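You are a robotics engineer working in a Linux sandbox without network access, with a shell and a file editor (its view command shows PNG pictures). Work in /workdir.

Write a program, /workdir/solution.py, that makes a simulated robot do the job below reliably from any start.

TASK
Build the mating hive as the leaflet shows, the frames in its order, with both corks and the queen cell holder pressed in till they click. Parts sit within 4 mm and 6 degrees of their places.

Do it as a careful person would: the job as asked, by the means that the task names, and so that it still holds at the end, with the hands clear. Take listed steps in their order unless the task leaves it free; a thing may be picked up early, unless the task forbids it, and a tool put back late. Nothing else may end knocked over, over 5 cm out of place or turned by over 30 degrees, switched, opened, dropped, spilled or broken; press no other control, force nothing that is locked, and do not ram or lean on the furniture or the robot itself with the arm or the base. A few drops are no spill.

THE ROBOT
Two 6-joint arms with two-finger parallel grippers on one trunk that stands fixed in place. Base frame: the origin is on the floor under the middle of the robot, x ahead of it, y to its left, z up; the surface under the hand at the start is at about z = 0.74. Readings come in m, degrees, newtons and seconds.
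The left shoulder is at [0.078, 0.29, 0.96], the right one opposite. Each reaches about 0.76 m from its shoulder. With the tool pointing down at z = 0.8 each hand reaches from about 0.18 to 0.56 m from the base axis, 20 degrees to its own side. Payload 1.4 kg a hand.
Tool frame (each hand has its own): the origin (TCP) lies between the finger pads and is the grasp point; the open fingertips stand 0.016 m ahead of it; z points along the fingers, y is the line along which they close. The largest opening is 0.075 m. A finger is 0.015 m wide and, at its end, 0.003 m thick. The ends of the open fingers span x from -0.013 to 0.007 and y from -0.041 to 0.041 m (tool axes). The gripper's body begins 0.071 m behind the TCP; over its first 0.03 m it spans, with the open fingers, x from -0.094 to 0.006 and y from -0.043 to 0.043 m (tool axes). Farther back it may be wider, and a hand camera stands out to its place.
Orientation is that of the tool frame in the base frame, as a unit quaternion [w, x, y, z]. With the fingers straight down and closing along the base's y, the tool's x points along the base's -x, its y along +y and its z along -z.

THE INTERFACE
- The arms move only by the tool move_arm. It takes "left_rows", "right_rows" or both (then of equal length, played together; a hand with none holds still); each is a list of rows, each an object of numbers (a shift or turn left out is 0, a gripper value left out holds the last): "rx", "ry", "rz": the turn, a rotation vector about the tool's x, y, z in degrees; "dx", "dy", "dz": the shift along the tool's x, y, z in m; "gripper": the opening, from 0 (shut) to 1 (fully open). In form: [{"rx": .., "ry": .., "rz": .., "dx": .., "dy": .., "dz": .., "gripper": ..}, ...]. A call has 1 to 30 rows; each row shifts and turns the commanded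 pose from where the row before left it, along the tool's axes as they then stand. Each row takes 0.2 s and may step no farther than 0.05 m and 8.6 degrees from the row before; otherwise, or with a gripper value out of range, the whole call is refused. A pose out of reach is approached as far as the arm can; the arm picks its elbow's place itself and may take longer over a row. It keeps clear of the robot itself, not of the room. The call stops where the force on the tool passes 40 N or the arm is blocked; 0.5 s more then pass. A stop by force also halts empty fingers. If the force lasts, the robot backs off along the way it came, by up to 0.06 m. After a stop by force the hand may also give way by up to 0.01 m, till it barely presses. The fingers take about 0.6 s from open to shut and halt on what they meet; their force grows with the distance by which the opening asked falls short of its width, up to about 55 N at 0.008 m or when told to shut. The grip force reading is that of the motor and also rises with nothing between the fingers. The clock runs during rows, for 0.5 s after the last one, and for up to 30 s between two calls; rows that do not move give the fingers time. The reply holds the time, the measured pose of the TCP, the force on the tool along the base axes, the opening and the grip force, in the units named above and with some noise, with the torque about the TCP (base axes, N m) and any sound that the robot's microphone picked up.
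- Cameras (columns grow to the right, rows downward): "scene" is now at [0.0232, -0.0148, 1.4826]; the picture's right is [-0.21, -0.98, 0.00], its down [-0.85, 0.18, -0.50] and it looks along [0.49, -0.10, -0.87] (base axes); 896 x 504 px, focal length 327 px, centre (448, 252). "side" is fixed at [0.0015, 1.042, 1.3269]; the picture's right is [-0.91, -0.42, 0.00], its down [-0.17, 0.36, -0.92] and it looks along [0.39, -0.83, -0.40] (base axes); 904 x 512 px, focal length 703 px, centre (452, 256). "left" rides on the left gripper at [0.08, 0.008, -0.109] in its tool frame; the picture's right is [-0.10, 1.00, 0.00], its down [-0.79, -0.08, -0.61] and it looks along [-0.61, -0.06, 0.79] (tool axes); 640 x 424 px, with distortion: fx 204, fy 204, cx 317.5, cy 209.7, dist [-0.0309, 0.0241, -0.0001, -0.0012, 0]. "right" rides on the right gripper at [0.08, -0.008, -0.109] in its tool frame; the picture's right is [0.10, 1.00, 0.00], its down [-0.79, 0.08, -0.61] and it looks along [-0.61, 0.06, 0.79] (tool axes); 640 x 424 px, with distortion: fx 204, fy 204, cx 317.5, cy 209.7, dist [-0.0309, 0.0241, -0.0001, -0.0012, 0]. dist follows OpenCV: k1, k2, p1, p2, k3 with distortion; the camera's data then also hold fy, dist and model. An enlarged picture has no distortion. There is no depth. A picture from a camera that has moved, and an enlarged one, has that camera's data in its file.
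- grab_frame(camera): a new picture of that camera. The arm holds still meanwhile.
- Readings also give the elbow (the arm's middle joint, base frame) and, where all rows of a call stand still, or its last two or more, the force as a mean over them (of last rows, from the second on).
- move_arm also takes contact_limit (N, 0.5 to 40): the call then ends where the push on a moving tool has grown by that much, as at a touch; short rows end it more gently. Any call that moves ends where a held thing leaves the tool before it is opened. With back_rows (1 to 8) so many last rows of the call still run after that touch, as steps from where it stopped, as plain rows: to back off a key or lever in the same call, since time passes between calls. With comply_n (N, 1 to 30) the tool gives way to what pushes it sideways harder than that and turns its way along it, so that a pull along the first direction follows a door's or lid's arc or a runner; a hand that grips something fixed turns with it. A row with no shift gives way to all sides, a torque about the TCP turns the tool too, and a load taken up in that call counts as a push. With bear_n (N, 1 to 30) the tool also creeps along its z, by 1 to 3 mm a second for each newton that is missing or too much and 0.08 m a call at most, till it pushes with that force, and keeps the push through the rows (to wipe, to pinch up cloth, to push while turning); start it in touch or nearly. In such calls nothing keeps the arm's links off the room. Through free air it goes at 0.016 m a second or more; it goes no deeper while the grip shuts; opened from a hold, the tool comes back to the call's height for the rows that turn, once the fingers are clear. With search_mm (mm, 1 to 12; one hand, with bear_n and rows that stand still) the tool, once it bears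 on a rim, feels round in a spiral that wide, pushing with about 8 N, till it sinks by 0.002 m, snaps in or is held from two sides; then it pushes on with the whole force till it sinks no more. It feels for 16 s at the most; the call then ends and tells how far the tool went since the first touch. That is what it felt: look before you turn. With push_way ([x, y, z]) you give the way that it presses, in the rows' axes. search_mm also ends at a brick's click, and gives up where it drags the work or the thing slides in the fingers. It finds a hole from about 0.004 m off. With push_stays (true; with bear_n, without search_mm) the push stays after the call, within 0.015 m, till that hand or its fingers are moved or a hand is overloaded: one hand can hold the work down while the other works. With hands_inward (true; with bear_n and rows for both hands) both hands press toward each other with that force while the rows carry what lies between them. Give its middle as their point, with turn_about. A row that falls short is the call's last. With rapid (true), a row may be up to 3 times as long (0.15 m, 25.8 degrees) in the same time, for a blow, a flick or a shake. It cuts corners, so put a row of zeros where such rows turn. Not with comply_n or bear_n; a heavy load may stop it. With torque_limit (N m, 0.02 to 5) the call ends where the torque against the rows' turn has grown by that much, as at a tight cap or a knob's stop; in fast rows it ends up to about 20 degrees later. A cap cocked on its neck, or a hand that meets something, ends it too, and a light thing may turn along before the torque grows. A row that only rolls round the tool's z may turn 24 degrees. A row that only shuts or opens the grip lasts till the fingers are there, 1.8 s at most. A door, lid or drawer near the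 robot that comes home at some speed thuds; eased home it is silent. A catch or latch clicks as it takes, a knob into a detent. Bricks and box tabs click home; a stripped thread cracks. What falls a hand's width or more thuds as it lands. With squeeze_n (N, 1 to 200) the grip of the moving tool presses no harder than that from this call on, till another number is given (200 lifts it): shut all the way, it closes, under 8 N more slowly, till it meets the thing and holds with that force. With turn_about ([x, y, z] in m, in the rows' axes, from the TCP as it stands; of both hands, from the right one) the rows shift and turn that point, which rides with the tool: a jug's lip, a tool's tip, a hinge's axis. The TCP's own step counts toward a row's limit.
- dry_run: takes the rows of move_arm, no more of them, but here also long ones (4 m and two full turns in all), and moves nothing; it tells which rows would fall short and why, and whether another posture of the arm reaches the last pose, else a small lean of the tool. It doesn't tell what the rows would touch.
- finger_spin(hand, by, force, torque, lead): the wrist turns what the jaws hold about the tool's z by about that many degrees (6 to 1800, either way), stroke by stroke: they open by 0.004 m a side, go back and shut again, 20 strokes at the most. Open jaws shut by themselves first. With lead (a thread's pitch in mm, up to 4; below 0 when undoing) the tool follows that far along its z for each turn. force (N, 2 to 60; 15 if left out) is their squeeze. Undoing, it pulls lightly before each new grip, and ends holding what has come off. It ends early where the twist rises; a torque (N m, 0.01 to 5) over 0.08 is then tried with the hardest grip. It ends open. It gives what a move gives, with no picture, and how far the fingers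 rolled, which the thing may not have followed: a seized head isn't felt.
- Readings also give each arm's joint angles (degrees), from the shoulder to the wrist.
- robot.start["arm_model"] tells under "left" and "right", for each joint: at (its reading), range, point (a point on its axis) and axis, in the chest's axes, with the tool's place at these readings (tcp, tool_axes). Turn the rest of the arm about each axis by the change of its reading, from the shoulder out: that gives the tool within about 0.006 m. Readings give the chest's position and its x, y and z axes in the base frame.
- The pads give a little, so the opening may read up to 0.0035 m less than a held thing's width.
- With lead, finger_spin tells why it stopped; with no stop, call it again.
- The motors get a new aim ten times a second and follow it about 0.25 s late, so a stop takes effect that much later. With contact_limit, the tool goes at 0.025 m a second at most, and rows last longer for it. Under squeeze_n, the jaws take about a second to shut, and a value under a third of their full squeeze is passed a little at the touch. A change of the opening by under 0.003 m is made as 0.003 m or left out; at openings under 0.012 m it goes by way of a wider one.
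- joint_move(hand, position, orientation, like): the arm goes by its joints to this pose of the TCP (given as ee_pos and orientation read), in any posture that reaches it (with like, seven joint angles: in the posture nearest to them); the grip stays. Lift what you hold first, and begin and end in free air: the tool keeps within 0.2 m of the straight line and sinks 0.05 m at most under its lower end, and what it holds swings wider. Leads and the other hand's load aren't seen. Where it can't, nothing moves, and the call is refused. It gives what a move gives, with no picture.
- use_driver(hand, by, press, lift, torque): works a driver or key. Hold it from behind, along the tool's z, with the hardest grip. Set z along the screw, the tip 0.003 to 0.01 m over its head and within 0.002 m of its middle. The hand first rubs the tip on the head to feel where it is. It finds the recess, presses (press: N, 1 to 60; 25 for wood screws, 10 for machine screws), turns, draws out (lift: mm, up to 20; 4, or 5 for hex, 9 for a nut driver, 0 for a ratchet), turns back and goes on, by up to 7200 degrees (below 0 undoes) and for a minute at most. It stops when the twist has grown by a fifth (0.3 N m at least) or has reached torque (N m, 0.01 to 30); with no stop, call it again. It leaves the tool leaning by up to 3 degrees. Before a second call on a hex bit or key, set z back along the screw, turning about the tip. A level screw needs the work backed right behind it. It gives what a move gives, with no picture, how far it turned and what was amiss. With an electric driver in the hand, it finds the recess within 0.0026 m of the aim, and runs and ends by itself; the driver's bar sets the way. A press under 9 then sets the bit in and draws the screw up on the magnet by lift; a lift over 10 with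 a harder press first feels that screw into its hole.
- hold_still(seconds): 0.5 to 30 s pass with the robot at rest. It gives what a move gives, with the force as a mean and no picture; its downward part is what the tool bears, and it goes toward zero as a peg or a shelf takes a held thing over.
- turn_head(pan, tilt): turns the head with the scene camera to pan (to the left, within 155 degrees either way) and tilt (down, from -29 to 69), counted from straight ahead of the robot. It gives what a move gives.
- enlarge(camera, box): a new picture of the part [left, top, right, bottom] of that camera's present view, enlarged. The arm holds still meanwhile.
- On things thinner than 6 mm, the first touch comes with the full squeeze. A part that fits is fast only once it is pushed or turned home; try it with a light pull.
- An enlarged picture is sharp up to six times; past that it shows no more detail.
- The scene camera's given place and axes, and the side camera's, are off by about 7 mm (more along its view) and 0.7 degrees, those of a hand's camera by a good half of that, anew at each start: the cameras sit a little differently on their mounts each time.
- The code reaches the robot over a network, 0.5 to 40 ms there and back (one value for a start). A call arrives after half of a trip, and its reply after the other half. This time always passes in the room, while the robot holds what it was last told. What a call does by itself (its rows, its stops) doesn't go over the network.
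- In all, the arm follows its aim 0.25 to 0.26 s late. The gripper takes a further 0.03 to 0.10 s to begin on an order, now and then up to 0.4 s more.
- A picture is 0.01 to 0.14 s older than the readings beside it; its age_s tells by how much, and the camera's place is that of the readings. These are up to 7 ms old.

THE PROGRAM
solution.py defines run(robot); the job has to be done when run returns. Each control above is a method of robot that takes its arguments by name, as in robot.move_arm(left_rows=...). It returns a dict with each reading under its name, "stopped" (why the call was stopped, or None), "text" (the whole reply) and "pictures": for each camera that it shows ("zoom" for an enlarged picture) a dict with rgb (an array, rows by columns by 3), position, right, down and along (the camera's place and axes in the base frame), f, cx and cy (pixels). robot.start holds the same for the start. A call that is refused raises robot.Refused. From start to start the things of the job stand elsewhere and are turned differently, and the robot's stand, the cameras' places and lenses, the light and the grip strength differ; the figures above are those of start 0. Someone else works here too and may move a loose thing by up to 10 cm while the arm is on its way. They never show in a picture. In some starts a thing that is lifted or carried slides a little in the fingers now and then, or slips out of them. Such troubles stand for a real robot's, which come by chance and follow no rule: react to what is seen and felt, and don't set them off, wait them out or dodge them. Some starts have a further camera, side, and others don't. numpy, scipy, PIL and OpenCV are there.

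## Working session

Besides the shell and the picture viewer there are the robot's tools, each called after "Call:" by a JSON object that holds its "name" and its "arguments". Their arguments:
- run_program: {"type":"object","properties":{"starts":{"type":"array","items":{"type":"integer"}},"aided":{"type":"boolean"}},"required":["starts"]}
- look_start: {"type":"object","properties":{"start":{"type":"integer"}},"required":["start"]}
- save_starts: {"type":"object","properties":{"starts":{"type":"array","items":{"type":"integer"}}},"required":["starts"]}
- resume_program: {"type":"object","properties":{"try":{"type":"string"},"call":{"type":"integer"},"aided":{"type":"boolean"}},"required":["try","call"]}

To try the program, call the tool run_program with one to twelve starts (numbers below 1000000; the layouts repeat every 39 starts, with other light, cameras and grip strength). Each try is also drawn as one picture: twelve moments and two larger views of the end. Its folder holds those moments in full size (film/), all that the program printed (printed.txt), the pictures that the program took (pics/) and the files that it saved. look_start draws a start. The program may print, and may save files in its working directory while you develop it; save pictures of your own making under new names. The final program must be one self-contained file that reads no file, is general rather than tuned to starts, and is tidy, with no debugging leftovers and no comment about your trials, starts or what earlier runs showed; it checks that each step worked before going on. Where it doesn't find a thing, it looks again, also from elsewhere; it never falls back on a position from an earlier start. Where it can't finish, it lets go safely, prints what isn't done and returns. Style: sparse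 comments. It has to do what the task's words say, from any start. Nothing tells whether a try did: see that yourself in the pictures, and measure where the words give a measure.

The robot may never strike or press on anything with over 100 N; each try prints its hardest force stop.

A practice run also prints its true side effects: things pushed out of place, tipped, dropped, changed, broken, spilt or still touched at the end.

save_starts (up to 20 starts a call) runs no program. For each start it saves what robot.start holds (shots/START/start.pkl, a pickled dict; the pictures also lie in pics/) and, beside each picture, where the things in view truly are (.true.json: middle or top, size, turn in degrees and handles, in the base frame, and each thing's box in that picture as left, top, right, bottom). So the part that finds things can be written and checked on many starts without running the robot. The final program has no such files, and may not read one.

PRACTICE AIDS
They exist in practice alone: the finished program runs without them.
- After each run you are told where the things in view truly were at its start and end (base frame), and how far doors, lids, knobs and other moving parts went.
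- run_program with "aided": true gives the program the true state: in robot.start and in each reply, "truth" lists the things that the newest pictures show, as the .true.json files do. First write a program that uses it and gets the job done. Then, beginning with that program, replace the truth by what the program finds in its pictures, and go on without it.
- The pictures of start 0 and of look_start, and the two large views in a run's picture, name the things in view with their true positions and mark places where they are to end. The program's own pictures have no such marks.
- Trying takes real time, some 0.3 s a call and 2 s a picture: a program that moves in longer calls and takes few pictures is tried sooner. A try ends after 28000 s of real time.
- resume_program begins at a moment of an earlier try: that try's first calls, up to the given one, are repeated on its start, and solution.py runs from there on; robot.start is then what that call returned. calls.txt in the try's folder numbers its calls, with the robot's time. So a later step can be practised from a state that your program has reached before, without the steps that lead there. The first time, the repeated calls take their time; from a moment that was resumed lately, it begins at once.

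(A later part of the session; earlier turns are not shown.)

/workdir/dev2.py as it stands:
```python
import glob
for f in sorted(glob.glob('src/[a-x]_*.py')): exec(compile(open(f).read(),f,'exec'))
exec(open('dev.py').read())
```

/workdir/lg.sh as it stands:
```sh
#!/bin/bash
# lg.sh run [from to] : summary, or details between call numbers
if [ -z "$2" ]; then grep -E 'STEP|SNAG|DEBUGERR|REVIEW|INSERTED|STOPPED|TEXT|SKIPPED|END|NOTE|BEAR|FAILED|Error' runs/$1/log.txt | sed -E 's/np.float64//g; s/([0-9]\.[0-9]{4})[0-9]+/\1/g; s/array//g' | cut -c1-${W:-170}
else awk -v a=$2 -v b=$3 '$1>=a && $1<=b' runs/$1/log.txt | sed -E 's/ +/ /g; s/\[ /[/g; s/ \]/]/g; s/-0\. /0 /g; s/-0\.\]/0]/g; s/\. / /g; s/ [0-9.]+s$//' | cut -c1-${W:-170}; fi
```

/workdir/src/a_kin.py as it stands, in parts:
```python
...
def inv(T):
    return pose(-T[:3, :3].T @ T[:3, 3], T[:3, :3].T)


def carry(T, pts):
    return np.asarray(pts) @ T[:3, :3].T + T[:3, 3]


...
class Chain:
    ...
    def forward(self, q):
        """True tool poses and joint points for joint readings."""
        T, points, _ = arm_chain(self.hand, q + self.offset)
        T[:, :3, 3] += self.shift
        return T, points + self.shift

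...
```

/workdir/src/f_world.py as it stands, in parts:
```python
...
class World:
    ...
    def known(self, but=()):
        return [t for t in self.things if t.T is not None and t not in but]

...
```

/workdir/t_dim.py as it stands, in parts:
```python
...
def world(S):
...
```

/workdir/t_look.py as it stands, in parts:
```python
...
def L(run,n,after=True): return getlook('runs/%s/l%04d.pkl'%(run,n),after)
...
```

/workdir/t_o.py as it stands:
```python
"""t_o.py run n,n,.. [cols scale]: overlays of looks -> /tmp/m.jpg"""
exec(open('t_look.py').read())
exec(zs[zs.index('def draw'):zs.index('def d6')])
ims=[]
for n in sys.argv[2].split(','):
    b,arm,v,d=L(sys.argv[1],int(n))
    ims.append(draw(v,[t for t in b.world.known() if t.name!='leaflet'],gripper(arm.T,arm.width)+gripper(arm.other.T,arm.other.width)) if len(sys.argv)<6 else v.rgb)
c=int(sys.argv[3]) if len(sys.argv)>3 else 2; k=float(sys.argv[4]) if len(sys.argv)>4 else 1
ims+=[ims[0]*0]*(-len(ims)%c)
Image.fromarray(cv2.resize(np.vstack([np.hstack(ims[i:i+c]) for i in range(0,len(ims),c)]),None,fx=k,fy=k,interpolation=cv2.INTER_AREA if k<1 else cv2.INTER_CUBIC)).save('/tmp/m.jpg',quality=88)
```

```bash
cd /workdir; W=190 ./lg.sh 024_start96 36 66; echo; W=150 ./lg.sh 024_start96 790 812 | grep -v -E 'glide|grip'
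```

```text
 36 look r f514 arm[0.4 -0.9 -0.7 -0.6 -0.3 -0.1] m0.89 | entrance slide 0.87/242 [-0.4 0.3 1.6 2.9 4.1 0.7]
 36 NOTE fetch entrance slide [238.9 -289.5 743.6]
 37 go r [0 6 142 32 91 16.] qerr [-0.1 -0.3 0.5 -0.7 -0.3 -0.2] sag [0 0.5 -0.5 0.3 0.2 0.1]
 38 look r f517 arm[0.2 -0.2 -0.3 -0.2 0.1 -0.2] m0.85 | entrance slide 0.81/242 [0.3 -0.3 -0.5 0.4 0.3 0.2]
 39 glide r err [0 0.7 0.1 -0.2 0.3 -0.2] F [0.3 0.6 0.8]
 40 look r f513 arm[-0.7 -0.5 0.5 -0.3 0.2 -0.2] m0.85 | entrance slide 0.73/242 [0.2 -0.3 -0.6 -0.9 -1.2 -0.3]
 41 grip r [38 33 0 0.] ->35.0
 42 glide r err [0.9 1.1 -0.5 0.1 0 0.2] F [0.9 -0.8 -2.2]
 43 go r [6 1 147 30 85 -69.] qerr [0.3 0.7 -0.7 0.4 0.3 0.9] sag [-0.4 -0.3 0.2 -0.1 -0.2 -0.8]
 44 look r f336 arm[-1.3 -1.5 1.4 0 -0.2 0.1] m0.92 | held 0.00/0 [0 0 0 0 0 0.]
 45 glide r err [-1.6 0.8 1 -0.1 -0.1 0.5] F [0.1 0.6 1.9]
 46 glide r err [-0.9 0 1.8 -0.1 -0.1 0.4] F [0.5 0.6 6.6]
 47 glide r err [0.1 -0.5 0.5 0.3 -0.2 -0.2] F [2.7 2.4 0.8]
 48 grip r [37 50.] ->49.9
 49 glide r err [-0.4 -0.3 -0.3 0.1 -0.2 0.2] F [-0.8 0.2 -2.1]
 49 NOTE scan ['entrance slide']
 50 go r [55 -4 122 79 103 -78.] qerr [-0.4 -0.5 0.2 -0.1 -0.5 -0.6] sag [0.1 0.2 0 -0.1 0.3 -0.3]
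 51 look r f334 arm[-0.4 3.6 -1.9 0.1 0.3 -0.2] m0.81
 51 NOTE search [('entrance slide', array([258.8, -325.7, 746.]), array([0 , 0.9, 0.4]), np.True_)] missing []
 51 PLAN entrance slide right hand over 10.7 [0 -3.5 52.] x z [0 -0.9 -0.5] S [334 -56.4 932.]
 51 PLAN cork right place 1.8 [0 -1 17.9] x z [0 0.3 -1.] S [444.4 -231 856.1]
 51 NOTE set_aside cork [573.2 -98 750.6]
 52 grip r [40.] ->40.0
 53 go r [16 53 57 53 68 -49.] qerr [0.2 -0.2 0.5 0 0.6 -0.5] sag [-0.1 0.5 -0.4 0 -0.3 0.2]
 54 look r f516 arm[-4.3 0.9 -2.6 -0.1 0.7 0.3] m0.73 | cork 0.77/121 [1.2 -0.2 0 0 0 -0.1]
 54 NOTE fetch cork [574.4 -98.2 750.5]
 55 go r [17 60 60 42 68 -47.] qerr [0.1 -1.1 -0.7 2 5.2 -0.3] sag [-0.3 1.6 0.2 -2.1 -5.5 0.5]
 56 look r f516 arm[0 0.7 1.1 0 -0.1 0.2] m0.65 | cork 0.76/128 [0.3 -0.8 0 0 -0.1 0.2]
 57 glide r err [-1.1 -17 5.9 -5.8 -0.3 -1.5] F [2.7 5.7 34.3]
 58 look r f516 arm[4.2 0.5 9.5 -0.1 -0.8 0] m0.59 | cork 0.66/129 [-0.2 -0.3 0 0 0 0.1]
 59 STOPPED stopped in row 3 (right hand): the force on the tool passed its limit at 45 N (the readings are from after the stop); the commanded pose is now the measured one
 59 SNAG stopped in row 3 (right hand): the force on the tool passed its limit at 45 N (the readings are from after the stop); the commanded pose is now the measured one ['set_aside', 'fetch
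 59 RECOVER
 60 grip r [40.] ->40.0
 61 glide r err [3.1 20.8 -17 7.4 0.9 1.6] F [-5 -0.8 1.6]
 62 take_aim r moved [2.2 -1.6 -2.5 -0.5 -0.2 -0.8] sag [-0.3 1.6 0.2 -2.1 -5.5 0.5] -> [-0.3 0.8 0.4 -0.7 -2 0]
 65 go r [-110 0 65 85 90 0.] qerr [-0.2 0.6 0.7 -1 -2.2 -0.3] sag [-0.1 0.2 -0.3 0.2 0.2 0.3]

 790 look r f516 arm[1 -0.3 -0.1 0.2 -0.2 0.] m0.87 | cork 0.95/114 [0 0.2 -0.1 -0.1 0 0.]
 792 look r f516 arm[0.1 -1.2 0 0 0 -0.1] m0.89 | cork 0.96/114 [0 0.1 0.2 -0.1 0 0.]
 794 BEAR {'bear_n': 30, 'push_way': [-0.001913790691539819, 0.0036904650808034867, 0.9999913588990039]} ["right joints allow a turn about the tool's 
 794 bear moved [-5.1 1.5 -15.3 1.1 0.2 -0.1] F [-1.2 -5.2 29.8] tool z [0 0 -1.] w 0.0
 796 look r f513 arm[0.6 -1.1 0.1 0.1 -0.1 -0.2] m0.86 | cork 0.92/110 [0 -0.1 -1.3 0 0 0]
 796 STEP 17 holder real 3305s clock 1966
 796 PLAN holder NONE [0, 0]
 796 NOTE set_aside holder [184.2 -142.1 749.9]
 796 NOTE shove holder [184.2 -142.1 749.9]
 796 NOTE slide None inf None False
 796 SNAG no way to get at the holder ['_run_code', '<module>', 'run', 'step', 'advance']
 796 RECOVER
 799 take_aim r moved [-0.4 0.2 -0.3 0.1 0.1 0.] sag [0.1 0 0 0.1 0 -0.1] -> [0.1 0 -0.1 0.1 0.1 -0.1]
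 801 go r [-110 0 65 85 90 0.] qerr [0.1 0 0.2 0.2 0.2 0.4] sag [-0.1 0 -0.2 -0.1 -0.1 -0.5]
 808 NOTE search [] missing []
 808 REVIEW missing [] []
 808 PLAN holder NONE [0, 0]
 808 NOTE set_aside holder [184.2 -142.1 749.9]
 808 NOTE shove holder [184.2 -142.1 749.9]
 808 NOTE slide push 28.539592348449514 left [7.3 -14.5 0 0 0 -37.4]
 811 go l [58 48 77 58 71 57.] qerr [1.7 0 0.2 0 1.3 1.5] sag [-0.2 0.5 -1.2 0.8 -0.3 -0.2]
 812 look l f516 arm[4 3.2 -3.5 0.6 0.1 0.3] m0.93 | holder 0.00/0 [0 0 0 0 0 0.]
```

```bash
cd /workdir; W=170 ./lg.sh 024_start115 120 222 | grep -v -E '  grip'
```

```text
 120 go r [12 36 96 46 89 -9.] qerr [0.2 -0.3 0.2 -0.5 0.1 -0.8] sag [0 -0.1 0.7 -0.4 -0.4 0.4]
 121 look r f513 arm[1.3 0.8 0.3 0.1 -0.1 0.2] m0.73 | vent slide 0.67/333 [-0.8 -0.1 -1.1 -0.9 2.5 -0.3]
 121 NOTE fetch vent slide [416.9 -238.9 749.7]
 122 go r [12 39 93 48 90 -8.] qerr [-0.2 0.2 0.2 -0.2 -0.4 0.3] sag [0.2 -0.3 0.5 -0.2 0 0.1]
 123 look r f516 arm[0.5 -0.3 -0.3 0 0 0] m0.70 | vent slide 0.61/338 [-0.1 0.2 -0.2 0 0.2 0.1]
 124 glide r err [-0.8 0.9 1.9 0.1 0 -0.2] F [-2.5 -0.9 0.5]
 125 look r f513 arm[-0.1 -0.7 0.5 0 0 -0.1] m0.72 | vent slide 0.63/343 [-0.2 0.2 0 -0.1 -0.3 0.2]
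 126 glide r err [-0.7 0.4 0.2 0.4 0 -0.3] F [2.4 0.7 0.]
 127 look r f513 arm[-0.2 -0.2 -0.4 0 0.1 0] m0.68 | vent slide 0.61/340 [-0.1 0.1 0 -0.1 -0.1 0.1]
 128 grip r [38 33 0 0.] ->35.0
 129 glide r err [-0.8 -0.2 -1.4 0 0 0] F [0.8 -0.5 -2.1]
 130 go r [26 12 137 30 90 -84.] qerr [-0.2 0 0 0.2 -0.1 0.2] sag [0.3 -0.3 0.4 -0.4 0.2 -0.1]
 131 look r f329 arm[0.4 -1.6 -0.2 -0.3 -0.3 -0.1] m0.86 | held 0.00/0 [0 0 0 0 0 0.]
 132 glide r err [0.3 -0.5 1.7 0.2 -0.3 -0.1] F [-0.4 0.9 1.2]
 133 glide r err [0.7 -0.3 1.5 0.1 -0.2 0] F [-0.3 -0.6 1.7]
 134 glide r err [0 -0.2 0.2 0 0 0] F [-1.1 0.2 -0.8]
 135 grip r [37 50.] ->50.2
 136 glide r err [-0.5 -0.1 -0.1 0 0 0.] F [-0.4 -0.1 -1.4]
 136 NOTE scan ['vent slide']
 137 go r [18 -5 109 74 74 -100.] qerr [0 0.3 0 -0.4 0.5 0.2] sag [0.3 -0.5 0.4 0 -0.3 -0.3]
 138 look r f341 arm[0.1 -0.3 0.1 -0.5 0 0.3] m0.82
 138 NOTE search [('vent slide', array([301.5, -230.4, 745.2]), array([0 , 0.9, 0.4]), np.False_)] missing []
 138 PLAN vent slide right hand over 10.4 [0 -3.5 52.] x z [0 -0.9 -0.5] S [398.3 -17.1 891.1]
 138 PLAN entrance slide right hand over 13.0 [0 0.5 54.] x z [0 -1 0.] S [486.1 13.4 1030.]
 138 PLAN cork right place 2.0 [1.7 -1 17.5] y z [-0.4 0.2 -0.9] S [495.4 -280 856.2]
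 138 PLAN cork right place 1.8 [0.9 -0.5 17.9] y z [-0.2 0.1 -1.] S [495.4 -280 856.2]
 138 NOTE shove hive [536.9 -210.3 803.9]
 138 NOTE slide drag 2.721259142572219 left [-41.3 0.9 0 0 0 0.]
 140 go r [-110 0 65 85 90 0.] qerr [0.6 -0.5 0.3 0 -0.1 -0.3] sag [-0.3 0 0.1 0 -0.2 0.1]
 141 grip l [44.] ->44.1
 143 go l [46 53 42 62 111 39.] qerr [-0.3 -1.1 1.6 -0.7 -0.1 -0.3] sag [0.2 0.6 -0.7 0.4 0.3 0.1]
 144 look l f329 arm[-1 1.4 -3.3 0.7 -0.2 -0.2] m0.76 | hive 0.87/186 [0.7 0.2 0 0 0 0.2]
 145 go l [46 55 57 45 110 39.] qerr [0.1 0.7 -0.8 0.6 0.6 0.3] sag [0.1 -0.1 0.1 -0.2 -0.2 -0.2]
 146 look l f306 arm[0.1 0.2 -1 0.2 0.1 -0.2] m0.78 | hive 0.90/155 [0.3 -0.3 -0.1 0 0 -0.1]
 147 glide l err [-1 0.1 2.4 0.2 0.2 0.3] F [-4.6 6.1 0.1]
 148 look l f306 arm[0.2 -0.3 0.6 -0.1 -0.1 0] m0.74 | hive 0.82/136 [0.2 -0.3 0 0 0 -0.1]
 149 glide l err [-0.9 -0.1 1.6 0.2 0.1 0.4] F [-3.9 4.1 0.5]
 150 look l f306 arm[-0.1 0.2 0.1 0 0 0.] m0.76 | hive 0.80/135 [0 0 0 0 0 0.]
 151 grip l [36 28 23 0 0.] ->25.8
 152 glide l err [-0.5 -0.8 -2.2 -0.1 0 0] F [-1.2 1 -1.8]
 153 glide l err [4 1.9 -0.5 -0.4 -0.7 1.8] F [5.9 -4.7 -2.6]
 154 glide l err [4.3 2.5 -0.5 -0.5 -0.7 1.9] F [5.5 -3 -1.9]
 155 glide l err [0.7 0.8 1.4 0.1 -0.5 0.4] F [3.1 -5.1 1.6]
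 156 grip l [28 44.] ->43.7
 157 glide l err [-0.9 -1.3 -0.1 -0.3 0.2 -0.8] F [4.5 -4.4 -0.9]
 160 go l [-110 0 65 85 90 0.] qerr [-0.1 0.5 -1.3 0.4 0 0.] sag [0.1 -0.6 1.4 -0.5 -0.3 -0.2]
 167 NOTE search [] missing []
 167 REVIEW missing [] [('hive', array([505.2, -201.4, 804.]))]
 167 NOTE shove hive [505.2 -201.4 804.]
 167 NOTE slide drag 3.1485046583874183 right [-8.1 -7.5 0 0 0 -2.3]
 168 grip r [44.] ->44.1
 170 go r [30 55 40 83 90 29.] qerr [-0.6 0.8 -1.7 1.1 0.1 0.4] sag [0.3 -0.8 1.8 -1.1 -0.3 -0.4]
 171 look r f308 arm[-0.1 -1.1 -1 -0.3 -0.2 -0.1] m0.79 | hive 0.81/203 [0.4 0 0.1 0 0 0.2]
 172 go r [30 55 55 68 90 28.] qerr [0 -0.1 0.2 -0.2 -0.4 -0.4] sag [0.3 -0.7 1.6 -0.9 0.1 0]
 173 look r f308 arm[0.5 0 0.1 -0.1 -0.1 0.2] m0.82 | hive 0.86/186 [0.1 0 -0.1 0 0 0]
 174 glide r err [-1.9 -0.6 1.4 0.5 0 0.3] F [0.2 0.2 0.8]
 175 look r f307 arm[-0.8 0.6 0.1 -0.1 0.1 0.2] m0.82 | hive 0.86/166 [-0.2 -0.1 0 0 0 0]
 176 glide r err [-2.2 -0.5 0.7 0.3 0.3 0.5] F [-1.9 0 0.7]
 177 look r f306 arm[0.2 0 0.1 0 0 -0.1] m0.82 | hive 0.86/166 [0.1 0 0 0 0 0.]
 178 grip r [36 28 23 0 0.] ->25.8
 179 glide r err [-1 0 -2.5 0.1 -0.2 0.2] F [6.2 3.9 -0.5]
 180 glide r err [-0.4 1 -2.9 0.2 -0.4 2.4] F [5.9 4.2 -1.2]
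 181 glide r err [-0.5 1.5 -3.1 0.2 -0.4 2.3] F [4.9 6.1 -0.1]
 182 glide r err [-0.4 0.1 0.9 0.4 -0.6 0.1] F [7.5 6 4.6]
 183 grip r [28 44.] ->44.5
 184 glide r err [-2.1 -0.7 -1.3 0 0 0.1] F [-2.5 -1.5 -0.4]
 187 go r [-110 0 65 85 90 0.] qerr [0.6 -0.7 1.4 -0.8 0.7 0.4] sag [-0.4 0 0.1 -0.1 -0.6 -0.5]
 194 NOTE search [] missing []
 194 REVIEW missing [] [('hive', array([504.3, -204.7, 804.]))]
 194 NOTE shove hive [504.3 -204.7 804.]
 194 NOTE slide drag 3.3663742600807423 left [-7.7 -5.1 0 0 0 -3.3]
 195 grip l [44.] ->43.7
 197 go l [47 48 66 33 122 37.] qerr [0.1 -1 1.7 -0.4 -0.5 -0.4] sag [0.1 0.4 -0.4 -0.2 0.2 0.2]
 198 look l f309 arm[0 2.1 -2.4 0.6 -0.1 -0.2] m0.69 | hive 0.88/137 [0.1 -0.5 0 0 0 0]
 199 go l [44 57 61 27 120 35.] qerr [0 0.3 -0.2 -0.1 0.3 0.2] sag [0 0.2 -0.2 -0.1 -0.1 0.]
 200 look l f210 arm[0 0.5 -1 0.2 -0.1 0.] m0.69 | hive 0.80/82 [-0.4 0.7 0.1 0 0 0.1]
 201 glide l err [-6.2 -1.3 1.9 0 1.3 -0.5] F [-8.7 4.9 4.]
 202 look l f210 arm[-1.5 -1.6 1 0 0.1 -0.3] m0.70 | hive 0.91/42 [0.5 0.2 -0.1 0 0 -0.1]
 203 glide l err [-8.1 -3.4 2.1 -0.5 1.7 -0.9] F [-3.7 -1.9 9.]
 204 look l f210 arm[-0.4 -0.6 0.2 -0.1 0 -0.1] m0.69 | hive 0.88/45 [0.2 0.1 -0.1 0 0 0.]
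 205 glide l err [-8.7 -4.3 2.2 -0.6 1.8 -1.2] F [-3.1 -5.3 8.9]
 206 look l f210 arm[0 -0.1 0.1 0 0 0.] m0.67 | hive 0.90/45 [0 0.1 -0.1 0 0 0]
 206 SNAG the fingers do not get round the hive ['prepare', 'shift_to', 'shift', 'shove', 'close_on']
 206 RECOVER
 207 grip l [44.] ->43.7
 208 glide l err [1.1 0.3 -2 0 -0.1 0.1] F [4.7 -4.1 -0.8]
 210 go l [-110 0 65 85 90 0.] qerr [0.2 1.1 -1.9 0.6 0.5 0.2] sag [-0.2 -0.9 1.7 -0.7 -0.6 -0.2]
 217 NOTE search [] missing []
 217 REVIEW missing [] []
 217 NOTE prepare
 217 NOTE scan 
 219 go r [9 16 94 70 83 20.] qerr [-0.6 0.1 -0.3 0.3 -0.4 -0.9] sag [0.3 -0.1 0.5 -0.4 -0.2 0.4]
 220 look r f305 arm[0.8 -0.2 0.4 -0.1 -0.3 0.1] m0.76
 220 NOTE search [('vent slide', array([300.9, -230.3, 746.3]), array([0 , 0.9, 0.4]), np.True_)] missing []
 220 PLAN vent slide right hand over 9.2 [0 -3.5 38.] x z [0 -0.9 -0.5] S [335.5 4.5 971.1]
 220 PLAN entrance slide right hand over 12.2 [1 -3.9 31.] z z [0.3 -1 0.] S [388.2 -58.3 959.2]
 220 PLAN cork right place 2.0 [1.7 -1 17.5] y z [-0.4 0.2 -0.9] S [495.4 -280 856.2]
 220 PLAN cork right place 1.8 [0.9 -0.5 17.9] y z [-0.2 0.1 -1.] S [495.4 -280 856.2]
 220 NOTE shove hive [504.5 -204.6 803.9]
 220 NOTE slide drag 5.091490184459797 right [-10.4 -7 0 0 0 -2.7]
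 221 grip r [44.] ->44.5
 222 go r [-1 38 69 71 90 -2.] qerr [0.1 0.2 -0.4 0 -0.6 0.5] sag [0.2 -0.4 0.9 -0.4 0.4 -0.1]
```

```bash
cd /workdir; cat src/i_arm.py; python3 t_o.py 024_start96 54,56,58 3 0.8 >/dev/null 2>&1; ls runs/024_start96/film | head -20
```

```text
# ---------------------------------------------------------------- moving an arm

PARKED = np.array([-110.0, 0, 65, 85, 90, 0])
MARKS = np.array([(0, 0, 16), (-95, 0, -50), (95, 0, -130), (-44, 0, -166)]) * MM
STILL = {'dx': 0.0}


class Snag(Exception):
    """A step didn't go as it should."""


def bent(q):
    """Keeps the joints within their ranges and the elbow a little bent, since the force readings run wild where it is straight."""
    return (q + max(26.5 - q[2], 0) * np.array([0, -0.49, 1, -0.51, 0, 0])).clip(Q_LOW + 0.3, Q_HIGH - 0.3)


def route(chain, room, start, goal, width, load, other):
    """Joint angles to pass through on a clear way, which keeps the more distance the farther it is from its ends."""
    marks = np.vstack([MARKS, load[::max(1, len(load) // 8)]])
    ends = placed(chain.forward(np.array([start, goal]))[0], marks)
    low = np.r_[Q_LOW[:2], min(34, start[2], goal[2]) - 0.5, Q_LOW[3:]]

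    def free(q, ease):
        T = chain.forward(q)[0]
        away = np.linalg.norm(placed(T, marks)[:, None] - ends, axis=-1).max(-1).min(-1) / ease
        grade = np.digitize(away, (0.025, 0.05, 0.09))
        good = room.clear(chain, q, width, grade, load if len(load) else None) & np.all((q > low) & (q < Q_HIGH), 1)
        good[good] = apart(*balls(chain, q[good], width, load[::3]), *other) > np.array([-0.02, -0.005, 0.01, 0.03])[grade[good]]
        return good | (away < 0.008)

    def farthest(a, b, ease):
        """How much of the way from a to b is clear, from 0 to 1."""
        sweep = np.linalg.norm(np.diff(placed(chain.forward(np.linspace(a, b, 5))[0], marks), axis=0), axis=-1).max(1).sum()
        s = np.linspace(0, 1, int(sweep / 0.009) + 3)
        for some in np.split(np.arange(1, len(s)), [4, 14, 40]):
            good = free(a + s[some, None] * (b - a), ease) if len(some) else np.ones(1, bool)
            if not good.all():
                return s[some[good.argmin()] - 1]
        return 1

    def length(path):
        return np.linalg.norm(np.diff(path, axis=0) * (1, 1, 0.8, 0.6, 0.5, 0.3), axis=-1).sum(0)

    def shortened(path, ease):
        kept = [0]
        while kept[-1] < len(path) - 1:
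            i = kept[-1]
            kept.append(next(k for k in range(len(path) - 1, i, -1) if k == i + 1 or farthest(path[i], path[k], ease) == 1))
        return [path[k] for k in kept]

    if farthest(start, goal, 1) == 1:
        return [start, goal]
    trees, found = ([[start]], [[goal]]), []
    for k in range(1500):
        ease = 1 + k // 300 * 0.6
        mine, theirs = trees[k % 2], trees[1 - k % 2]
        branch = mine[RNG.integers(len(mine))]
        T, far = chain.forward(branch[-1])[0][0], RNG.uniform(0.04, 0.14)
        if k % 6 < 2 or k < 8:
            step = Z * RNG.uniform(0.2, 1) - T[:3, 2] * RNG.uniform(0, 1) * (k > 1) + RNG.normal(0, min(0.03 * k, 0.5), 3)
            aim = chain.solve(shifted(T, far * unit(step)))[0][0]
        else:
            aim = branch[-1] + far * (RNG.normal(0, 130, 6) - (0, 130, 0, 0, 0, 0)) + (theirs[0][0] - branch[-1]) * RNG.uniform(-0.7, 0.7, 6).clip(0)
        share = farthest(branch[-1], aim, ease)
        if share > 0.2:
            mine.append(branch + [branch[-1] + (aim - branch[-1]) * share * 0.9])
            for match in sorted(theirs, key=lambda t: length([mine[-1][-1], t[-1]]) + 0.3 * length(t))[:2]:
                if farthest(mine[-1][-1], match[-1], ease) == 1:
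                    found.append(shortened((mine[-1] + match[::-1])[::1 - 2 * (k % 2)], ease))
        if len(found) > 3 or found and k > 100:
            return min(found, key=length)
    raise Snag('no clear way for the %s arm' % chain.hand)


def enlarged(robot, camera, T, pts):
    """A picture from a camera at T, enlarged so far that it still takes in these points."""
    lens = robot.start['pictures'][camera]
    size = np.array(lens['rgb'].shape[1::-1])
    local = carry(inv(T), pts)
    px = (local[:, :2] / local[:, 2:].clip(0.02) * lens['f'] + (lens['cx'], lens['cy'])).clip(0, size)
    half = size / 2 * np.clip(np.max((np.ptp(px, axis=0) + 40) / size), 250 / size[0], 0.96)
    middle = ((px.min(0) + px.max(0)) / 2).clip(half, size - half)
    return View(robot.enlarge(camera=camera, box=[int(v) for v in (*middle - half, *middle + half)])['pictures']['zoom'])


class Arm(Chain):
    """An arm: its joints read q, are told aim and stay short of it by sag; its tool is truly at T and holds load at G."""

    def __init__(self, robot, hand):
        super().__init__(hand)
        self.robot, self.other, self.view = robot, None, None
        self.q, self.load, self.G, self.opening, self.lost, self.clicked, self.bias = None, None, None, 0.075, False, False, 0.0
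        self.note(robot.start)
        self.aim, self.sag, self.adrift = self.q, np.zeros(6), False
        self.eye = inv(self.T) @ View(robot.start['pictures'][hand]).told

    def note(self, reply):
        read = pose(reply[self.hand + '_ee_pos'], Rotation.from_quat(np.roll(reply[self.hand + '_orientation'], -1)).as_matrix())
        q = arm_solve(self.hand, read)[0][0]
        if self.q is not None and np.linalg.norm(q - self.q) > 0.1:
            self.travel(np.linalg.norm(q - self.q))
        self.q, self.width, self.force = q, reply[self.hand + '_gripper_width'], np.array(reply[self.hand + '_contact_force'])
        self.update()

    def update(self):
        self.T = self.forward(self.q)[0][0]
        if self.load is not None:
            self.load.T = self.T @ inv(self.G)

    def play(self, qs, extra=(STILL,), **options):
        """Sends the joints through qs, one row each."""
        aims = [self.aim] + [bent(q + self.sag) for q in qs]
        Ts = arm_chain(self.hand, np.array(aims))[0]
        steps = [inv(a) @ b for a, b in zip(Ts, Ts[1:])]
        rows = [dict(zip(('dx', 'dy', 'dz', 'rx', 'ry', 'rz'), np.r_[D[:3, 3], np.degrees(rotvec(D))].tolist())) for D in steps] + list(extra)
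        self.lost = False
        for some in np.array_split(np.arange(len(rows)), (len(rows) + 29) // 30):
            reply = self.robot.move_arm(**{self.hand + '_rows': [rows[i] for i in some]}, **options)
            self.clicked |= 'snap' in reply['text'] or 'click' in reply['text']
            self.note(reply)
            self.other.note(reply)
            if reply['stopped'] or 'out of reach' in reply['text']:
                self.aim, self.adrift, self.lost = self.q, True, 'left the tool' in (reply['stopped'] or '')
                raise Snag(reply['stopped'] or 'the %s arm falls short' % self.hand)
            self.aim = aims[min(some[-1] + 1, len(qs))]

    def take_aim(self):
        """Rows are steps from the last aim, which is not known for sure after a stop. This sets it anew."""
        aim = bent(self.q + self.sag.clip(-1.2, 1.2))
        T = arm_chain(self.hand, aim)[0][0]
        with contextlib.suppress(self.robot.Refused):
            self.note(self.robot.joint_move(hand=self.hand, position=T[:3, 3].tolist(), like=np.insert(aim, 2, 0).tolist(),
                                            orientation=np.roll(Rotation.from_matrix(T[:3, :3]).as_quat(), 1).tolist()))
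            self.aim, self.sag, self.adrift = aim, aim - self.q, False

    def rows(self, qs, pace):
        """Thins out a dense path to rows of at most pace metres."""
        qs = np.asarray(qs)
        pts = placed(arm_chain(self.hand, qs)[0], np.vstack([np.eye(3), -np.eye(3)]) * 0.25)
        count = np.r_[0, np.cumsum(np.linalg.norm(np.diff(pts, axis=0), axis=-1).max(1) / pace + 1e-9)]
        ticks = np.linspace(0, count[-1], int(count[-1]) + 2)[1:]
        return list(np.column_stack([np.interp(ticks, count, joint) for joint in qs.T]))

    def shake(self, q, size):
        """Rows of a dying shake, which leaves the joints in the middle of their friction and play."""
        return [q + size * a * np.array([1, -0.7, 0.7, 1, 1, 1.3]) for a in np.repeat([1, -0.75, 0.55, -0.4, 0.27, -0.15, 0], 2) if size]

    def follow(self, nodes, shake):
        if self.adrift:
            self.take_aim()
        qs, nodes = [], [self.aim - self.sag] + nodes
        for a, b in zip(nodes, nodes[1:]):
            dense = np.linspace(a, b, 100)
            pts = placed(arm_chain(self.hand, dense)[0], MARKS)
            rest = np.minimum(*[np.linalg.norm(pts - end, axis=-1).max(1) for end in pts[[0, -1]]])
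            qs += self.rows(dense, np.minimum(0.012 + 0.3 * rest[1:], 0.033))
        self.play(qs + self.shake(qs[-1], shake))
        self.sag = self.aim - self.q
        shift, angle = gap(*arm_chain(self.hand, np.array([self.aim, self.q]))[0])
        self.adrift = shift > 0.015 or angle > 2.5
        if shift > 0.035 or angle > 6:
            self.take_aim()
            raise Snag('the %s arm lags behind' % self.hand)

    def line(self, T, pace):
        """Rows for a straight move of the aim to a true pose."""
        first = self.aim - self.sag
        start = self.forward(first)[0][0]
        qs, spare = self.solve([blend(start, T, s) for s in np.linspace(0, 1, 12)])
        if spare[-1] < -4 or np.abs(np.diff(qs, axis=0)).max() > 25:
            raise Snag('out of reach of the %s arm' % self.hand)
        return self.rows(np.vstack([first, qs[1:]]), pace)

    def glide(self, T, pace=0.008, shake=0.0):
        qs = self.line(T, pace)
        self.play(qs + self.shake(qs[-1], shake))
        caught = gap(self.T, T)[0] > 5 * MM and self.force[2] > 8
        if shake and not caught:
            self.sag = self.aim - self.q

    def back_off(self):
        """Draws the tool back along its fingers, and leans it where the arm's reach asks for that."""
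        Ts = [self.T @ at(0, 0, -STAND_OFF * share) @ turn(Y, lean) for share in (1, 0.5) for lean in (0, -5, 5, -10, 10, -18, 18)]
        spare = self.solve(Ts)[1].clip(max=3)
        if spare.max() > -3:
            self.glide(Ts[spare.argmax()])

    def bear(self, force):
        """Presses straight down."""
        self.play([], [STILL] * 12, bear_n=force, push_way=(-self.T[2, :3]).tolist())
        self.aim, self.adrift = self.q, True

    def grip(self, *widths):
        self.play([], [{'gripper': float(np.clip(w / 0.075, 0, 1))} for w in widths] + [STILL])

    def body(self):
        """The gripper and its load, as things that hide others."""
        return gripper(self.T, self.width) + [self.load] * (self.load is not None)

    def held(self):
        return Holds([self.G], [self.hold.width], [self.hold.opening], [0])

    def carried(self):
        return np.zeros((0, 3)) if self.load is None else carry(inv(self.G), outline(self.load.name))

    def picture(self, pts):
        self.view = enlarged(self.robot, self.hand, self.T @ self.eye, pts)
        self.view.T = self.T @ self.eye
        return self.view

    def find_fingers(self):
        """Finds how the camera truly sits, from the outline of the open fingers."""
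        view = self.picture(carry(self.T, np.array([(0, 55, 16), (0, -55, 16), (0, 0, -35)]) * MM))
        fingers, roots = gripper(self.T, self.width, FINGER_FACE)[:2], Thing('', Shape([block((-100, 8), 170, (-80, -40), 'black')]), self.T)
        if merit_of(fit([view], fingers, [roots], [Unknown([view], view.T[:3, 3], leeway(3.2, 0.25))])) < 0.7:
            return False
        self.eye = inv(self.T) @ view.T
        return True
00_0s.png
01_71s.png
02_127s.png
03_220s.png
04_342s.png
05_536s.png
06_750s.png
07_1098s.png
08_1292s.png
09_1597s.png
10_1872s.png
11_2314s.png
```

View /tmp/m.jpg

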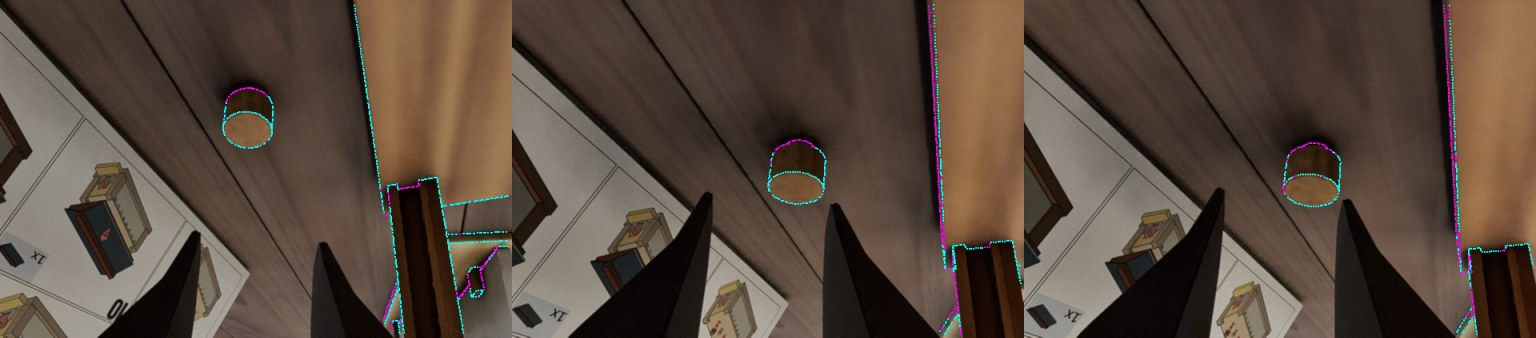

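```bash
cd /workdir; cat t_look.py; cat src/g_hand.py
```

```text
exec(open('dev2.py').read())
zs=open('z_debug.py').read()
exec(zs[zs.index('def d6'):zs.index('def wrap')]);exec(zs[zs.index('def restore'):zs.index('def load(')])
class R:
    start=pickle.load(open('shots/3/start.pkl','rb'))
def getlook(path,after=False):
    d=pickle.load(open(path,'rb'));b=Builder(R);restore(b,d['after' if after else 'st'])
    pic={**d['pic'],'rgb':cv2.imdecode(d['pic']['rgb'],1)}
    arm=b.arms[HANDS.index(d['args'][0])];v=View(pic);v.T=arm.T@arm.eye
    return b,arm,v,d
def L(run,n,after=True): return getlook('runs/%s/l%04d.pkl'%(run,n),after)
def crop(rgb,x,y,w,h,k=4): return cv2.resize(rgb[y:y+h,x:x+w],None,fx=k,fy=k,interpolation=cv2.INTER_CUBIC)


# ---------------------------------------------------------------- the gripper and the room that it moves in

def blade(rings, s):
    """A finger, from rings of (z, x of its back, thickness)."""
    return Shape([Solid([(x, s * (y + 0.25), z) for z, back, thick in pair for x in (back, 6) for y in (0, thick)], 'black')
                  for pair in zip(rings, rings[1:])])


FINGER_FACE = {s: blade(((15.6, -5.7, 2.45), (0, -19.6, 5.3), (-11.5, -26.1, 7.4), (-30, -38.7, 15.2), (-50, -60, 23.5)), s) for s in BOTH}
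FINGER = {s: blade(((16, -6, 2.6), (-11.5, -33, 7.6), (-28, -51, 15), (-48, -93, 24), (-71, -95, 28)), s) for s in BOTH}
PALM = Shape([block((-95, 7), 90, (-101, -68), 'black'), peg(-44, 0, ((60, -166), (60, -101)), 'black')])
LENS = Shape([block((-15, 60), 24, (-136, -118), 'black'), block((60, 96), 44, (-142, -104), 'black')])


def gripper(T, width, fingers=FINGER):
    return [Thing('finger', fingers[s], T @ pose(Y * s * width / 2)) for s in BOTH] + [Thing('palm', PALM, T)]


def dots(shape, least, growth):
    """Points on a shape's surface, the farther from the origin the sparser, and their spacing."""
    rng = np.random.default_rng(0)
    pts = [shape.corners, shape.pts]
    for s in shape.hard:
        inner = np.sum(s.corners[rng.integers(len(s.corners), size=(3000, 3))] * rng.dirichlet(np.ones(3), 3000)[..., None], 1)
        pts.append(inner[s.depth(inner) > -1e-4])
    pts = np.vstack(pts)
    pace = least * MM + growth * np.linalg.norm(pts, axis=1)
    free, keep = np.ones(len(pts), bool), []
    while free.any():
        keep.append(free.argmax())
        free &= np.linalg.norm(pts - pts[keep[-1]], axis=1) > pace[keep[-1]]
    return pts[keep], pace[keep]


class Hull:
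    """Points on the gripper, which follow its opening."""

    def __init__(self, least, growth):
        finger, rest = dots(FINGER[1], least, growth), dots(Shape(PALM.hard + LENS.hard), least, growth)
        self.pts = np.vstack([finger[0], finger[0] * (1, -1, 1), rest[0]])
        self.size = np.concatenate([finger[1], finger[1], rest[1]])
        self.side = np.repeat([0.5, -0.5, 0], [len(finger[0]), len(finger[0]), len(rest[0])])

    def at(self, T, width):
        T = np.asarray(T)
        local = self.pts + (np.broadcast_to(width, len(T))[:, None] * self.side)[..., None] * Y
        return local @ T[:, :3, :3].transpose(0, 2, 1) + T[:, None, :3, 3]


FINE, COARSE = Hull(4, 0.14), Hull(7, 0.26)


def placed(Ts, pts):
    return pts @ Ts[:, :3, :3].transpose(0, 2, 1) + Ts[:, None, :3, 3]


def eyes_of(Ts):
    return placed(Ts, np.array([[0.08, 0, -0.109]]))[:, 0]


def limbs(p):
    """Middles of balls of 5 cm radius round the arm's links, from the foot to the wrist."""
    steps = [(1, 2, s) for s in np.linspace(0, 1, 6)] + [(2, 3, s) for s in np.linspace(0.2, 1, 5)] + [(3, 4, 0.9)]
    return np.stack([p[:, 0] - 0.05 * Z] + [p[:, a] * (1 - s) + p[:, b] * s for a, b, s in steps], 1)


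def balls(chain, q, width, load=np.zeros((0, 3))):
    """The whole arm and its load as balls: middles (n by k by 3) and radii."""
    T, points = chain.forward(q)
    return np.hstack([limbs(points), COARSE.at(T, width), placed(T, load)]), np.r_[np.full(13, 0.05), 0.45 * COARSE.size, np.full(len(load), 0.004)]


def apart(a, ra, b, rb):
    """The least gap between two sets of balls, for each of n cases."""
    a, b = a.astype(np.float32), b.astype(np.float32)
    square = np.sum(a * a, -1)[..., None] + np.sum(b * b, -1)[..., None, :] - 2 * a @ np.swapaxes(b, -1, -2)
    return (np.sqrt(np.maximum(square, 0)) - np.add.outer(ra, rb).astype(np.float32)).min((-1, -2))


MAST = np.array([(-0.01, 0, z) for z in np.arange(0.85, 1.5, 0.05)]), np.full(13, 0.05)


class Room:
    """The robot's platform, and the height of what stands on the table, also grown by some margins, in a grid of millimetres.
    A grade of clearance names one margin for the fingertips and the load, and one for the rest of the hand."""

    LOW, CELLS = np.array([0.1, -0.95]), np.array([850, 1550])
    MARGINS = (1, 4, 10, 22, 46)
    GRADES = ((0, 1), (1, 2), (2, 2), (3, 3), (0, 2))

    def __init__(self, things, platform=at(-500), brinks=()):
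        self.platform = platform
        height = np.zeros(self.CELLS, np.int16)
        for a, b in map(self.cell, brinks):
            height[:a, max(b - 60, 0):b + 60] = -300
        for thing in things:
            for solid in thing.shape.hard:
                corners = carry(thing.T, solid.corners)
                (a, b), (c, d) = self.cell(corners.min(0)), self.cell(corners.max(0)) + 1
                n = solid.planes[:, :3] @ thing.T[:3, :3].T
                x, y = (np.arange(a, c) * MM + self.LOW[0])[:, None], np.arange(b, d) * MM + self.LOW[1]
                top, bottom = np.full((c - a, d - b), corners[:, 2].max()), np.full((c - a, d - b), -1.0)
                for (nx, ny, nz), e in zip(n, solid.planes[:, 3] - n @ thing.T[:3, 3]):
                    z = -(nx * x + ny * y + e) / (nz if abs(nz) > 1e-6 else 1e-6)
                    top, bottom = (np.minimum(top, z), bottom) if nz > -1e-6 else (top, np.maximum(bottom, z))
                height[a:c, b:d] = np.maximum(height[a:c, b:d], np.where(top >= bottom, (top - TABLE_Z).clip(0) * 1e4, 0))
        self.height = height
        self.maps = np.array([cv2.dilate(height, np.ones((2 * round(0.85 * r) + 1,) * 2)) + 10 * r for r in self.MARGINS])

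    def cell(self, p):
        return ((p[..., :2] - self.LOW) / MM + 0.5).astype(np.int32).clip(0, self.CELLS - 1)

    def ahead(self, pts):
        """How far points are in front of the platform."""
        front = self.platform[:3, 0]
        return pts @ front - (self.platform[:3, 3] @ front + PLATFORM.high[0])

    def over(self, pts, margin):
        """Whether all points of each set are clear, by the margin with that index."""
        c, z = self.cell(pts), pts[..., 2]
        beside = np.maximum(self.ahead(pts), np.maximum(z - PLATFORM.high[2], PLATFORM.low[2] - z)) > np.take(self.MARGINS, margin) * MM
        return np.all(beside & ((z - TABLE_Z) * 1e4 > self.maps[margin, c[..., 0], c[..., 1]]), -1)

    def bare(self, pts):
        c = self.cell(pts)
        return np.all((self.maps[2, c[..., 0], c[..., 1]] == 10 * self.MARGINS[2]) & (self.ahead(pts) > 0.03), -1)

    def shows(self, eyes, spots):
        """Whether the lines of sight from eyes to spots are free."""
        way = eyes - spots
        way = way * np.minimum(1, 0.16 / way[..., 2:].clip(MM))
        return self.over((spots + 3 * MM * Z)[..., None, :] + way[..., None, :] * np.linspace(0.07, 1, 24)[:, None], 0)

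    def settled(self, thing, eye):
        """The thing's lowest pose along the line of sight that is free of the table and of low things."""
        shifts = np.outer(np.arange(-15, 16) * MM, unit(eye - thing.centre))
        pts = carry(thing.T, thing.shape.pts) + shifts[:, None]
        ground = np.min([self.height[tuple(self.cell(pts + d).T)].T for d in 2 * MM * np.array([X, -X, Y, -Y])], 0) * 1e-4
        free = np.all(pts[..., 2] > TABLE_Z - 0.4 * MM + np.where(ground < 0.035, ground, 0), 1)
        return shifted(thing.T, shifts[free.argmax()]) if free.any() else thing.T

    def clear(self, chain, q, width, grade, load=None):
        """Whether the arm, and points that it carries, are clear of the things and the robot at joint angles q."""
        width, grade = np.broadcast_to(width, len(q)), np.broadcast_to(grade, len(q))
        if len(q) > 500:
            return np.concatenate([self.clear(chain, *[a[k:k + 500] for a in (q, width, grade)], load) for k in range(0, len(q), 500)])
        T, points = chain.forward(q)
        arm, grades = limbs(points), np.array(self.GRADES)[grade]
        good = self.over(FINE.at(T, width), grades[:, (FINE.pts[:, 2] < -0.008).astype(int)]) & self.over(arm[:, 5:], 4)
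        if load is not None:
            good &= self.over(placed(T, load), grades[:, :1])

        # The robot keeps clear of its platform by its own readings, wherever the hand truly is.
        i = np.flatnonzero(good & (T[:, 0, 3] < 0.36) & (T[:, 2, 3] < 0.96))
        read = FINE.at(arm_chain(chain.hand, q[i])[0], width[i])
        good[i] = ~np.all((read > PLATFORM.low - 7 * MM) & (read < PLATFORM.high + 7 * MM), -1).any(1)
        i = np.flatnonzero(good)
        hull = COARSE.at(T[i], width[i])
        if load is not None:
            hull = np.hstack([hull, placed(T[i], load)])
        size = np.full(hull.shape[1], 0.012)
        good[i] = ((apart(hull, size, arm[i, :8], np.full(8, 0.05)) > 0) & (apart(hull, size, *MAST) > 0.01)
                   & (apart(arm[i, 4:], np.full(9, 0.05), *MAST) > 0))
        return good
```

```bash
cd /workdir; cat > t_x.py <<'E'
exec(open('t_look.py').read())
np.set_printoptions(precision=1,suppress=True,linewidth=200)
for n in (54,56,58):
    b,arm,v,d=L('024_start96',n)
    h=b.world['hive']
    pts=carry(h.T,h.shape.corners); pts=pts[pts[:,2]>0.85]
    loc=carry(inv(arm.T),pts)*1e3
    k=np.argsort(np.hypot(loc[:,0]+44,loc[:,1]))[:6]
    print(n,arm.T[:3,3]*1e3,arm.T[:3,2],arm.T[:3,0]); print(loc[k])
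    T,p=arm.forward(arm.q); print('pts',carry(inv(arm.T),p[0])*1e3)
    print([ (t.name,t.centre*1e3) for t in b.world.known() if np.linalg.norm(t.centre-arm.T[:3,3])<0.3 and t.base is None])
E
python3 t_x.py
```

```text
54 [ 554.2 -129.2  857. ] [ 0.2  0.4 -0.9] [-0.4 -0.8 -0.5]
[[-62.7  75.5  23.6]
 [-66.7  77.6  25.9]
 [-66.7  77.6  25.9]
 [-60.8  80.4  22.7]
 [-64.7  82.5  24.9]
 [-56.6  90.7  20.7]]
pts [[ 275.5  383.7 -257.5]
 [ 264.1  368.4 -251.6]
 [  67.   212.  -331.6]
 [ -64.2   19.5 -234.8]
 [ -44.     0.  -166.3]
 [ -44.     0.  -166.3]]
[('hive', array([ 444.5, -161.5,  803.9])), ('leaflet', array([ 719.3, -121.2,  875.5])), ('tray', array([ 280.5, -158.3,  753.4])), ('cork', array([ 337.6, -152.3,  750.3])), ('cork', array([574.4, -98.2, 750.5]))]
56 [ 569.7 -131.1  802.9] [ 0.2  0.4 -0.9] [-0.4 -0.8 -0.4]
[[-83.1  89.8 -35.7]
 [-87.2  92.  -33.8]
 [-87.2  92.  -33.8]
 [-81.1  94.6 -36.9]
 [-85.1  96.8 -35. ]
 [-76.8 104.7 -39.5]]
pts [[ 269.6  376.5 -321.6]
 [ 257.6  361.9 -315.1]
 [  62.   193.  -369. ]
 [ -59.4   15.7 -236.9]
 [ -44.     0.  -166.3]
 [ -44.     0.  -166.3]]
[('hive', array([ 444.4, -160.8,  803.9])), ('leaflet', array([ 719.3, -121.2,  875.5])), ('tray', array([ 280.5, -158.3,  753.4])), ('cork', array([ 337.6, -152.3,  750.3])), ('cork', array([574.6, -99.1, 750.5]))]
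58 [ 570.6 -132.3  801.1] [ 0.2  0.4 -0.9] [-0.4 -0.8 -0.4]
[[-83.9  91.2 -39. ]
 [-81.8  96.  -40.2]
 [-88.   93.4 -37.2]
 [-88.   93.4 -37.2]
 [-85.9  98.2 -38.4]
 [-77.5 106.1 -42.7]]
pts [[ 272.1  374.9 -319.4]
 [ 259.9  360.4 -313. ]
 [  65.1  191.1 -368.6]
 [ -58.6   14.8 -237.3]
 [ -44.     0.  -166.3]
 [ -44.     0.  -166.3]]
[('hive', array([ 444.3, -160.7,  803.9])), ('leaflet', array([ 719.3, -121.2,  875.5])), ('tray', array([ 280.5, -158.3,  753.4])), ('cork', array([ 337.6, -152.3,  750.3])), ('cork', array([574.4, -99.4, 750.5]))]
```

```bash
cd /workdir; cat > t_x.py <<'E'
exec(open('t_look.py').read())
np.set_printoptions(precision=1,suppress=True,linewidth=200)
for n in (54,56,58):
    b,arm,v,d=L('024_start96',n)
    h=b.world['hive']
    pts=carry(h.T,h.shape.corners); pts=pts[pts[:,2]>0.85]
    loc=carry(inv(arm.T),pts)*1e3
    k=np.argsort(np.linalg.norm(loc-(70,0,-120),axis=1))[:8]
    print(n, arm.hand); print(loc[k])
E
python3 t_x.py; grep -n "def picks" -A42 src/h_plan.py; grep -n "def aside" -A30 src/h_plan.py
```

```text
54 right
[[114.4  -9.5 -75.4]
 [112.5 -14.4 -74.4]
 [118.6   0.8 -77.4]
 [118.4 -11.5 -77.7]
 [116.4 -16.4 -76.7]
 [116.4 -16.4 -76.7]
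 [122.5  -1.3 -79.7]
 [122.    9.3 -79.1]]
56 right
[[  96.1   -6.8 -119.2]
 [  98.2   -1.9 -120.4]
 [ 100.2   -8.9 -121.1]
 [ 100.2   -8.9 -121.1]
 [ 102.2   -4.1 -122.3]
 [ 102.4    8.1 -122.9]
 [ 106.5    6.  -124.8]
 [ 107.8    9.  -125.6]]
58 right
[[  96.7   -6.  -118.6]
 [  98.8   -1.2 -119.8]
 [ 100.8   -8.2 -120.4]
 [ 100.8   -8.2 -120.4]
 [ 102.9   -3.4 -121.6]
 [ 103.1    8.8 -122.3]
 [ 107.2    6.6 -124.1]
 [ 108.5    9.7 -124.9]]
276:    def picks(self, T, way_out, every=None):
277-        every = every or grips(self.name)
278-        return {c: every.plus(self.rate(c, every.askew(), T[None], way_out)[:, 0]) for c in self.chains}
279-
280-    def hardship(self, poses, holds=None):
281-        """How hard the part is to take at each pose, with any hold or with those listed by arm; beyond reach it keeps rising."""
282-        if holds is None:
283-            every = grips(self.name, True)
284-            every = every[every.G[:, :3, 2] @ poses[0, 2, :3] < -0.3]
285-            holds = dict.fromkeys(self.chains, every[np.random.default_rng(0).permutation(len(every))[:250]])
286-        holds = {c: h for c, h in holds.items() if len(h)}
287-        spare = np.max([[c.solve(S @ h.G)[1].max() for S in poses] for c, h in holds.items()], 0)
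288-        far = 120 * (np.min([np.linalg.norm(poses[:, :3, 3] - arm_base(c.hand), axis=1) for c in holds], 0) - 0.55).clip(0)
289-        cost = 30 - spare.clip(max=15) / 4
290-        best = np.argsort(cost + far, kind='stable')[:120]
291-        for c, h in holds.items():
292-            cost[best] = np.minimum(cost[best], (h.cost[:, None] + self.rate(c, h, poses[best], [0.03 * Z])).min(0))
293-        return cost + far
294-
295-    def plan(self, starts, detours=0):
296-        """The best plan that begins with one of these holds, listed by arm. Each detour so far counts against another."""
297-        best = cheapest(self.direct(c, h[:150]) for c, h in starts.items())
298-        least = min((h.cost[0] for h in starts.values() if len(h)), default=np.inf)
299-        best.cost -= 5 * detours
300-        if best.cost <= least + 5:
301-            return best
302-        every, ends = grips(self.name), self.ends()
303-        other = dict(zip(self.chains, self.chains[::-1]))
304-        plans = [best]
305-        if 'slide' not in self.name:
306-            plans += [self.by_table(starts, ends, group[0].T) for group in rests(self.name)]
307-        if self.name not in PRESSED + ('roof',) and (self.name != 'crown board' or not np.isfinite(cheapest(plans).cost)):
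308-            plans += [self.hand_over(c, h, other[c], ends[other[c]]) for c, h in starts.items()]
309-        if self.name != 'roof' and not np.isfinite(cheapest(plans).cost):
310-            for c, holds in starts.items():
311-                plans += self.there_and_back(c, holds, other[c], every, ends[c])
312-        best = cheapest(plans)
313-        last = best.then or best
314-        if last.kind == 'hand over':
315-            last.then = self.direct(last.taker, last.take[None])
316-        return best
317-
318-    def there_and_back(self, chain, holds, helper, every, ends):
266:    def aside(self, starts, T, later):
267-        """A plan to set the part down, as it lies at T, where it is easy to take."""
268-        rest = lying(SHAPES[self.name], T[2, :3])
269-        ends = later.ends() if self.name in PRESSED else dict.fromkeys(self.chains, grips(self.name))
270-        return self.by_table(starts, {c: h[h.G[:, :3, 2] @ rest[2, :3] < -0.4] for c, h in ends.items()}, rest, later)
271-
272-    def ends(self):
273-        every = grips(self.name)
274-        return {c: every.plus(self.placing(c, every).min(1)) for c in self.chains}
275-
276-    def picks(self, T, way_out, every=None):
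277-        every = every or grips(self.name)
278-        return {c: every.plus(self.rate(c, every.askew(), T[None], way_out)[:, 0]) for c in self.chains}
279-
280-    def hardship(self, poses, holds=None):
281-        """How hard the part is to take at each pose, with any hold or with those listed by arm; beyond reach it keeps rising."""
282-        if holds is None:
283-            every = grips(self.name, True)
284-            every = every[every.G[:, :3, 2] @ poses[0, 2, :3] < -0.3]
285-            holds = dict.fromkeys(self.chains, every[np.random.default_rng(0).permutation(len(every))[:250]])
286-        holds = {c: h for c, h in holds.items() if len(h)}
287-        spare = np.max([[c.solve(S @ h.G)[1].max() for S in poses] for c, h in holds.items()], 0)
288-        far = 120 * (np.min([np.linalg.norm(poses[:, :3, 3] - arm_base(c.hand), axis=1) for c in holds], 0) - 0.55).clip(0)
289-        cost = 30 - spare.clip(max=15) / 4
290-        best = np.argsort(cost + far, kind='stable')[:120]
291-        for c, h in holds.items():
292-            cost[best] = np.minimum(cost[best], (h.cost[:, None] + self.rate(c, h, poses[best], [0.03 * Z])).min(0))
293-        return cost + far
294-
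295-    def plan(self, starts, detours=0):
296-        """The best plan that begins with one of these holds, listed by arm. Each detour so far counts against another."""
```

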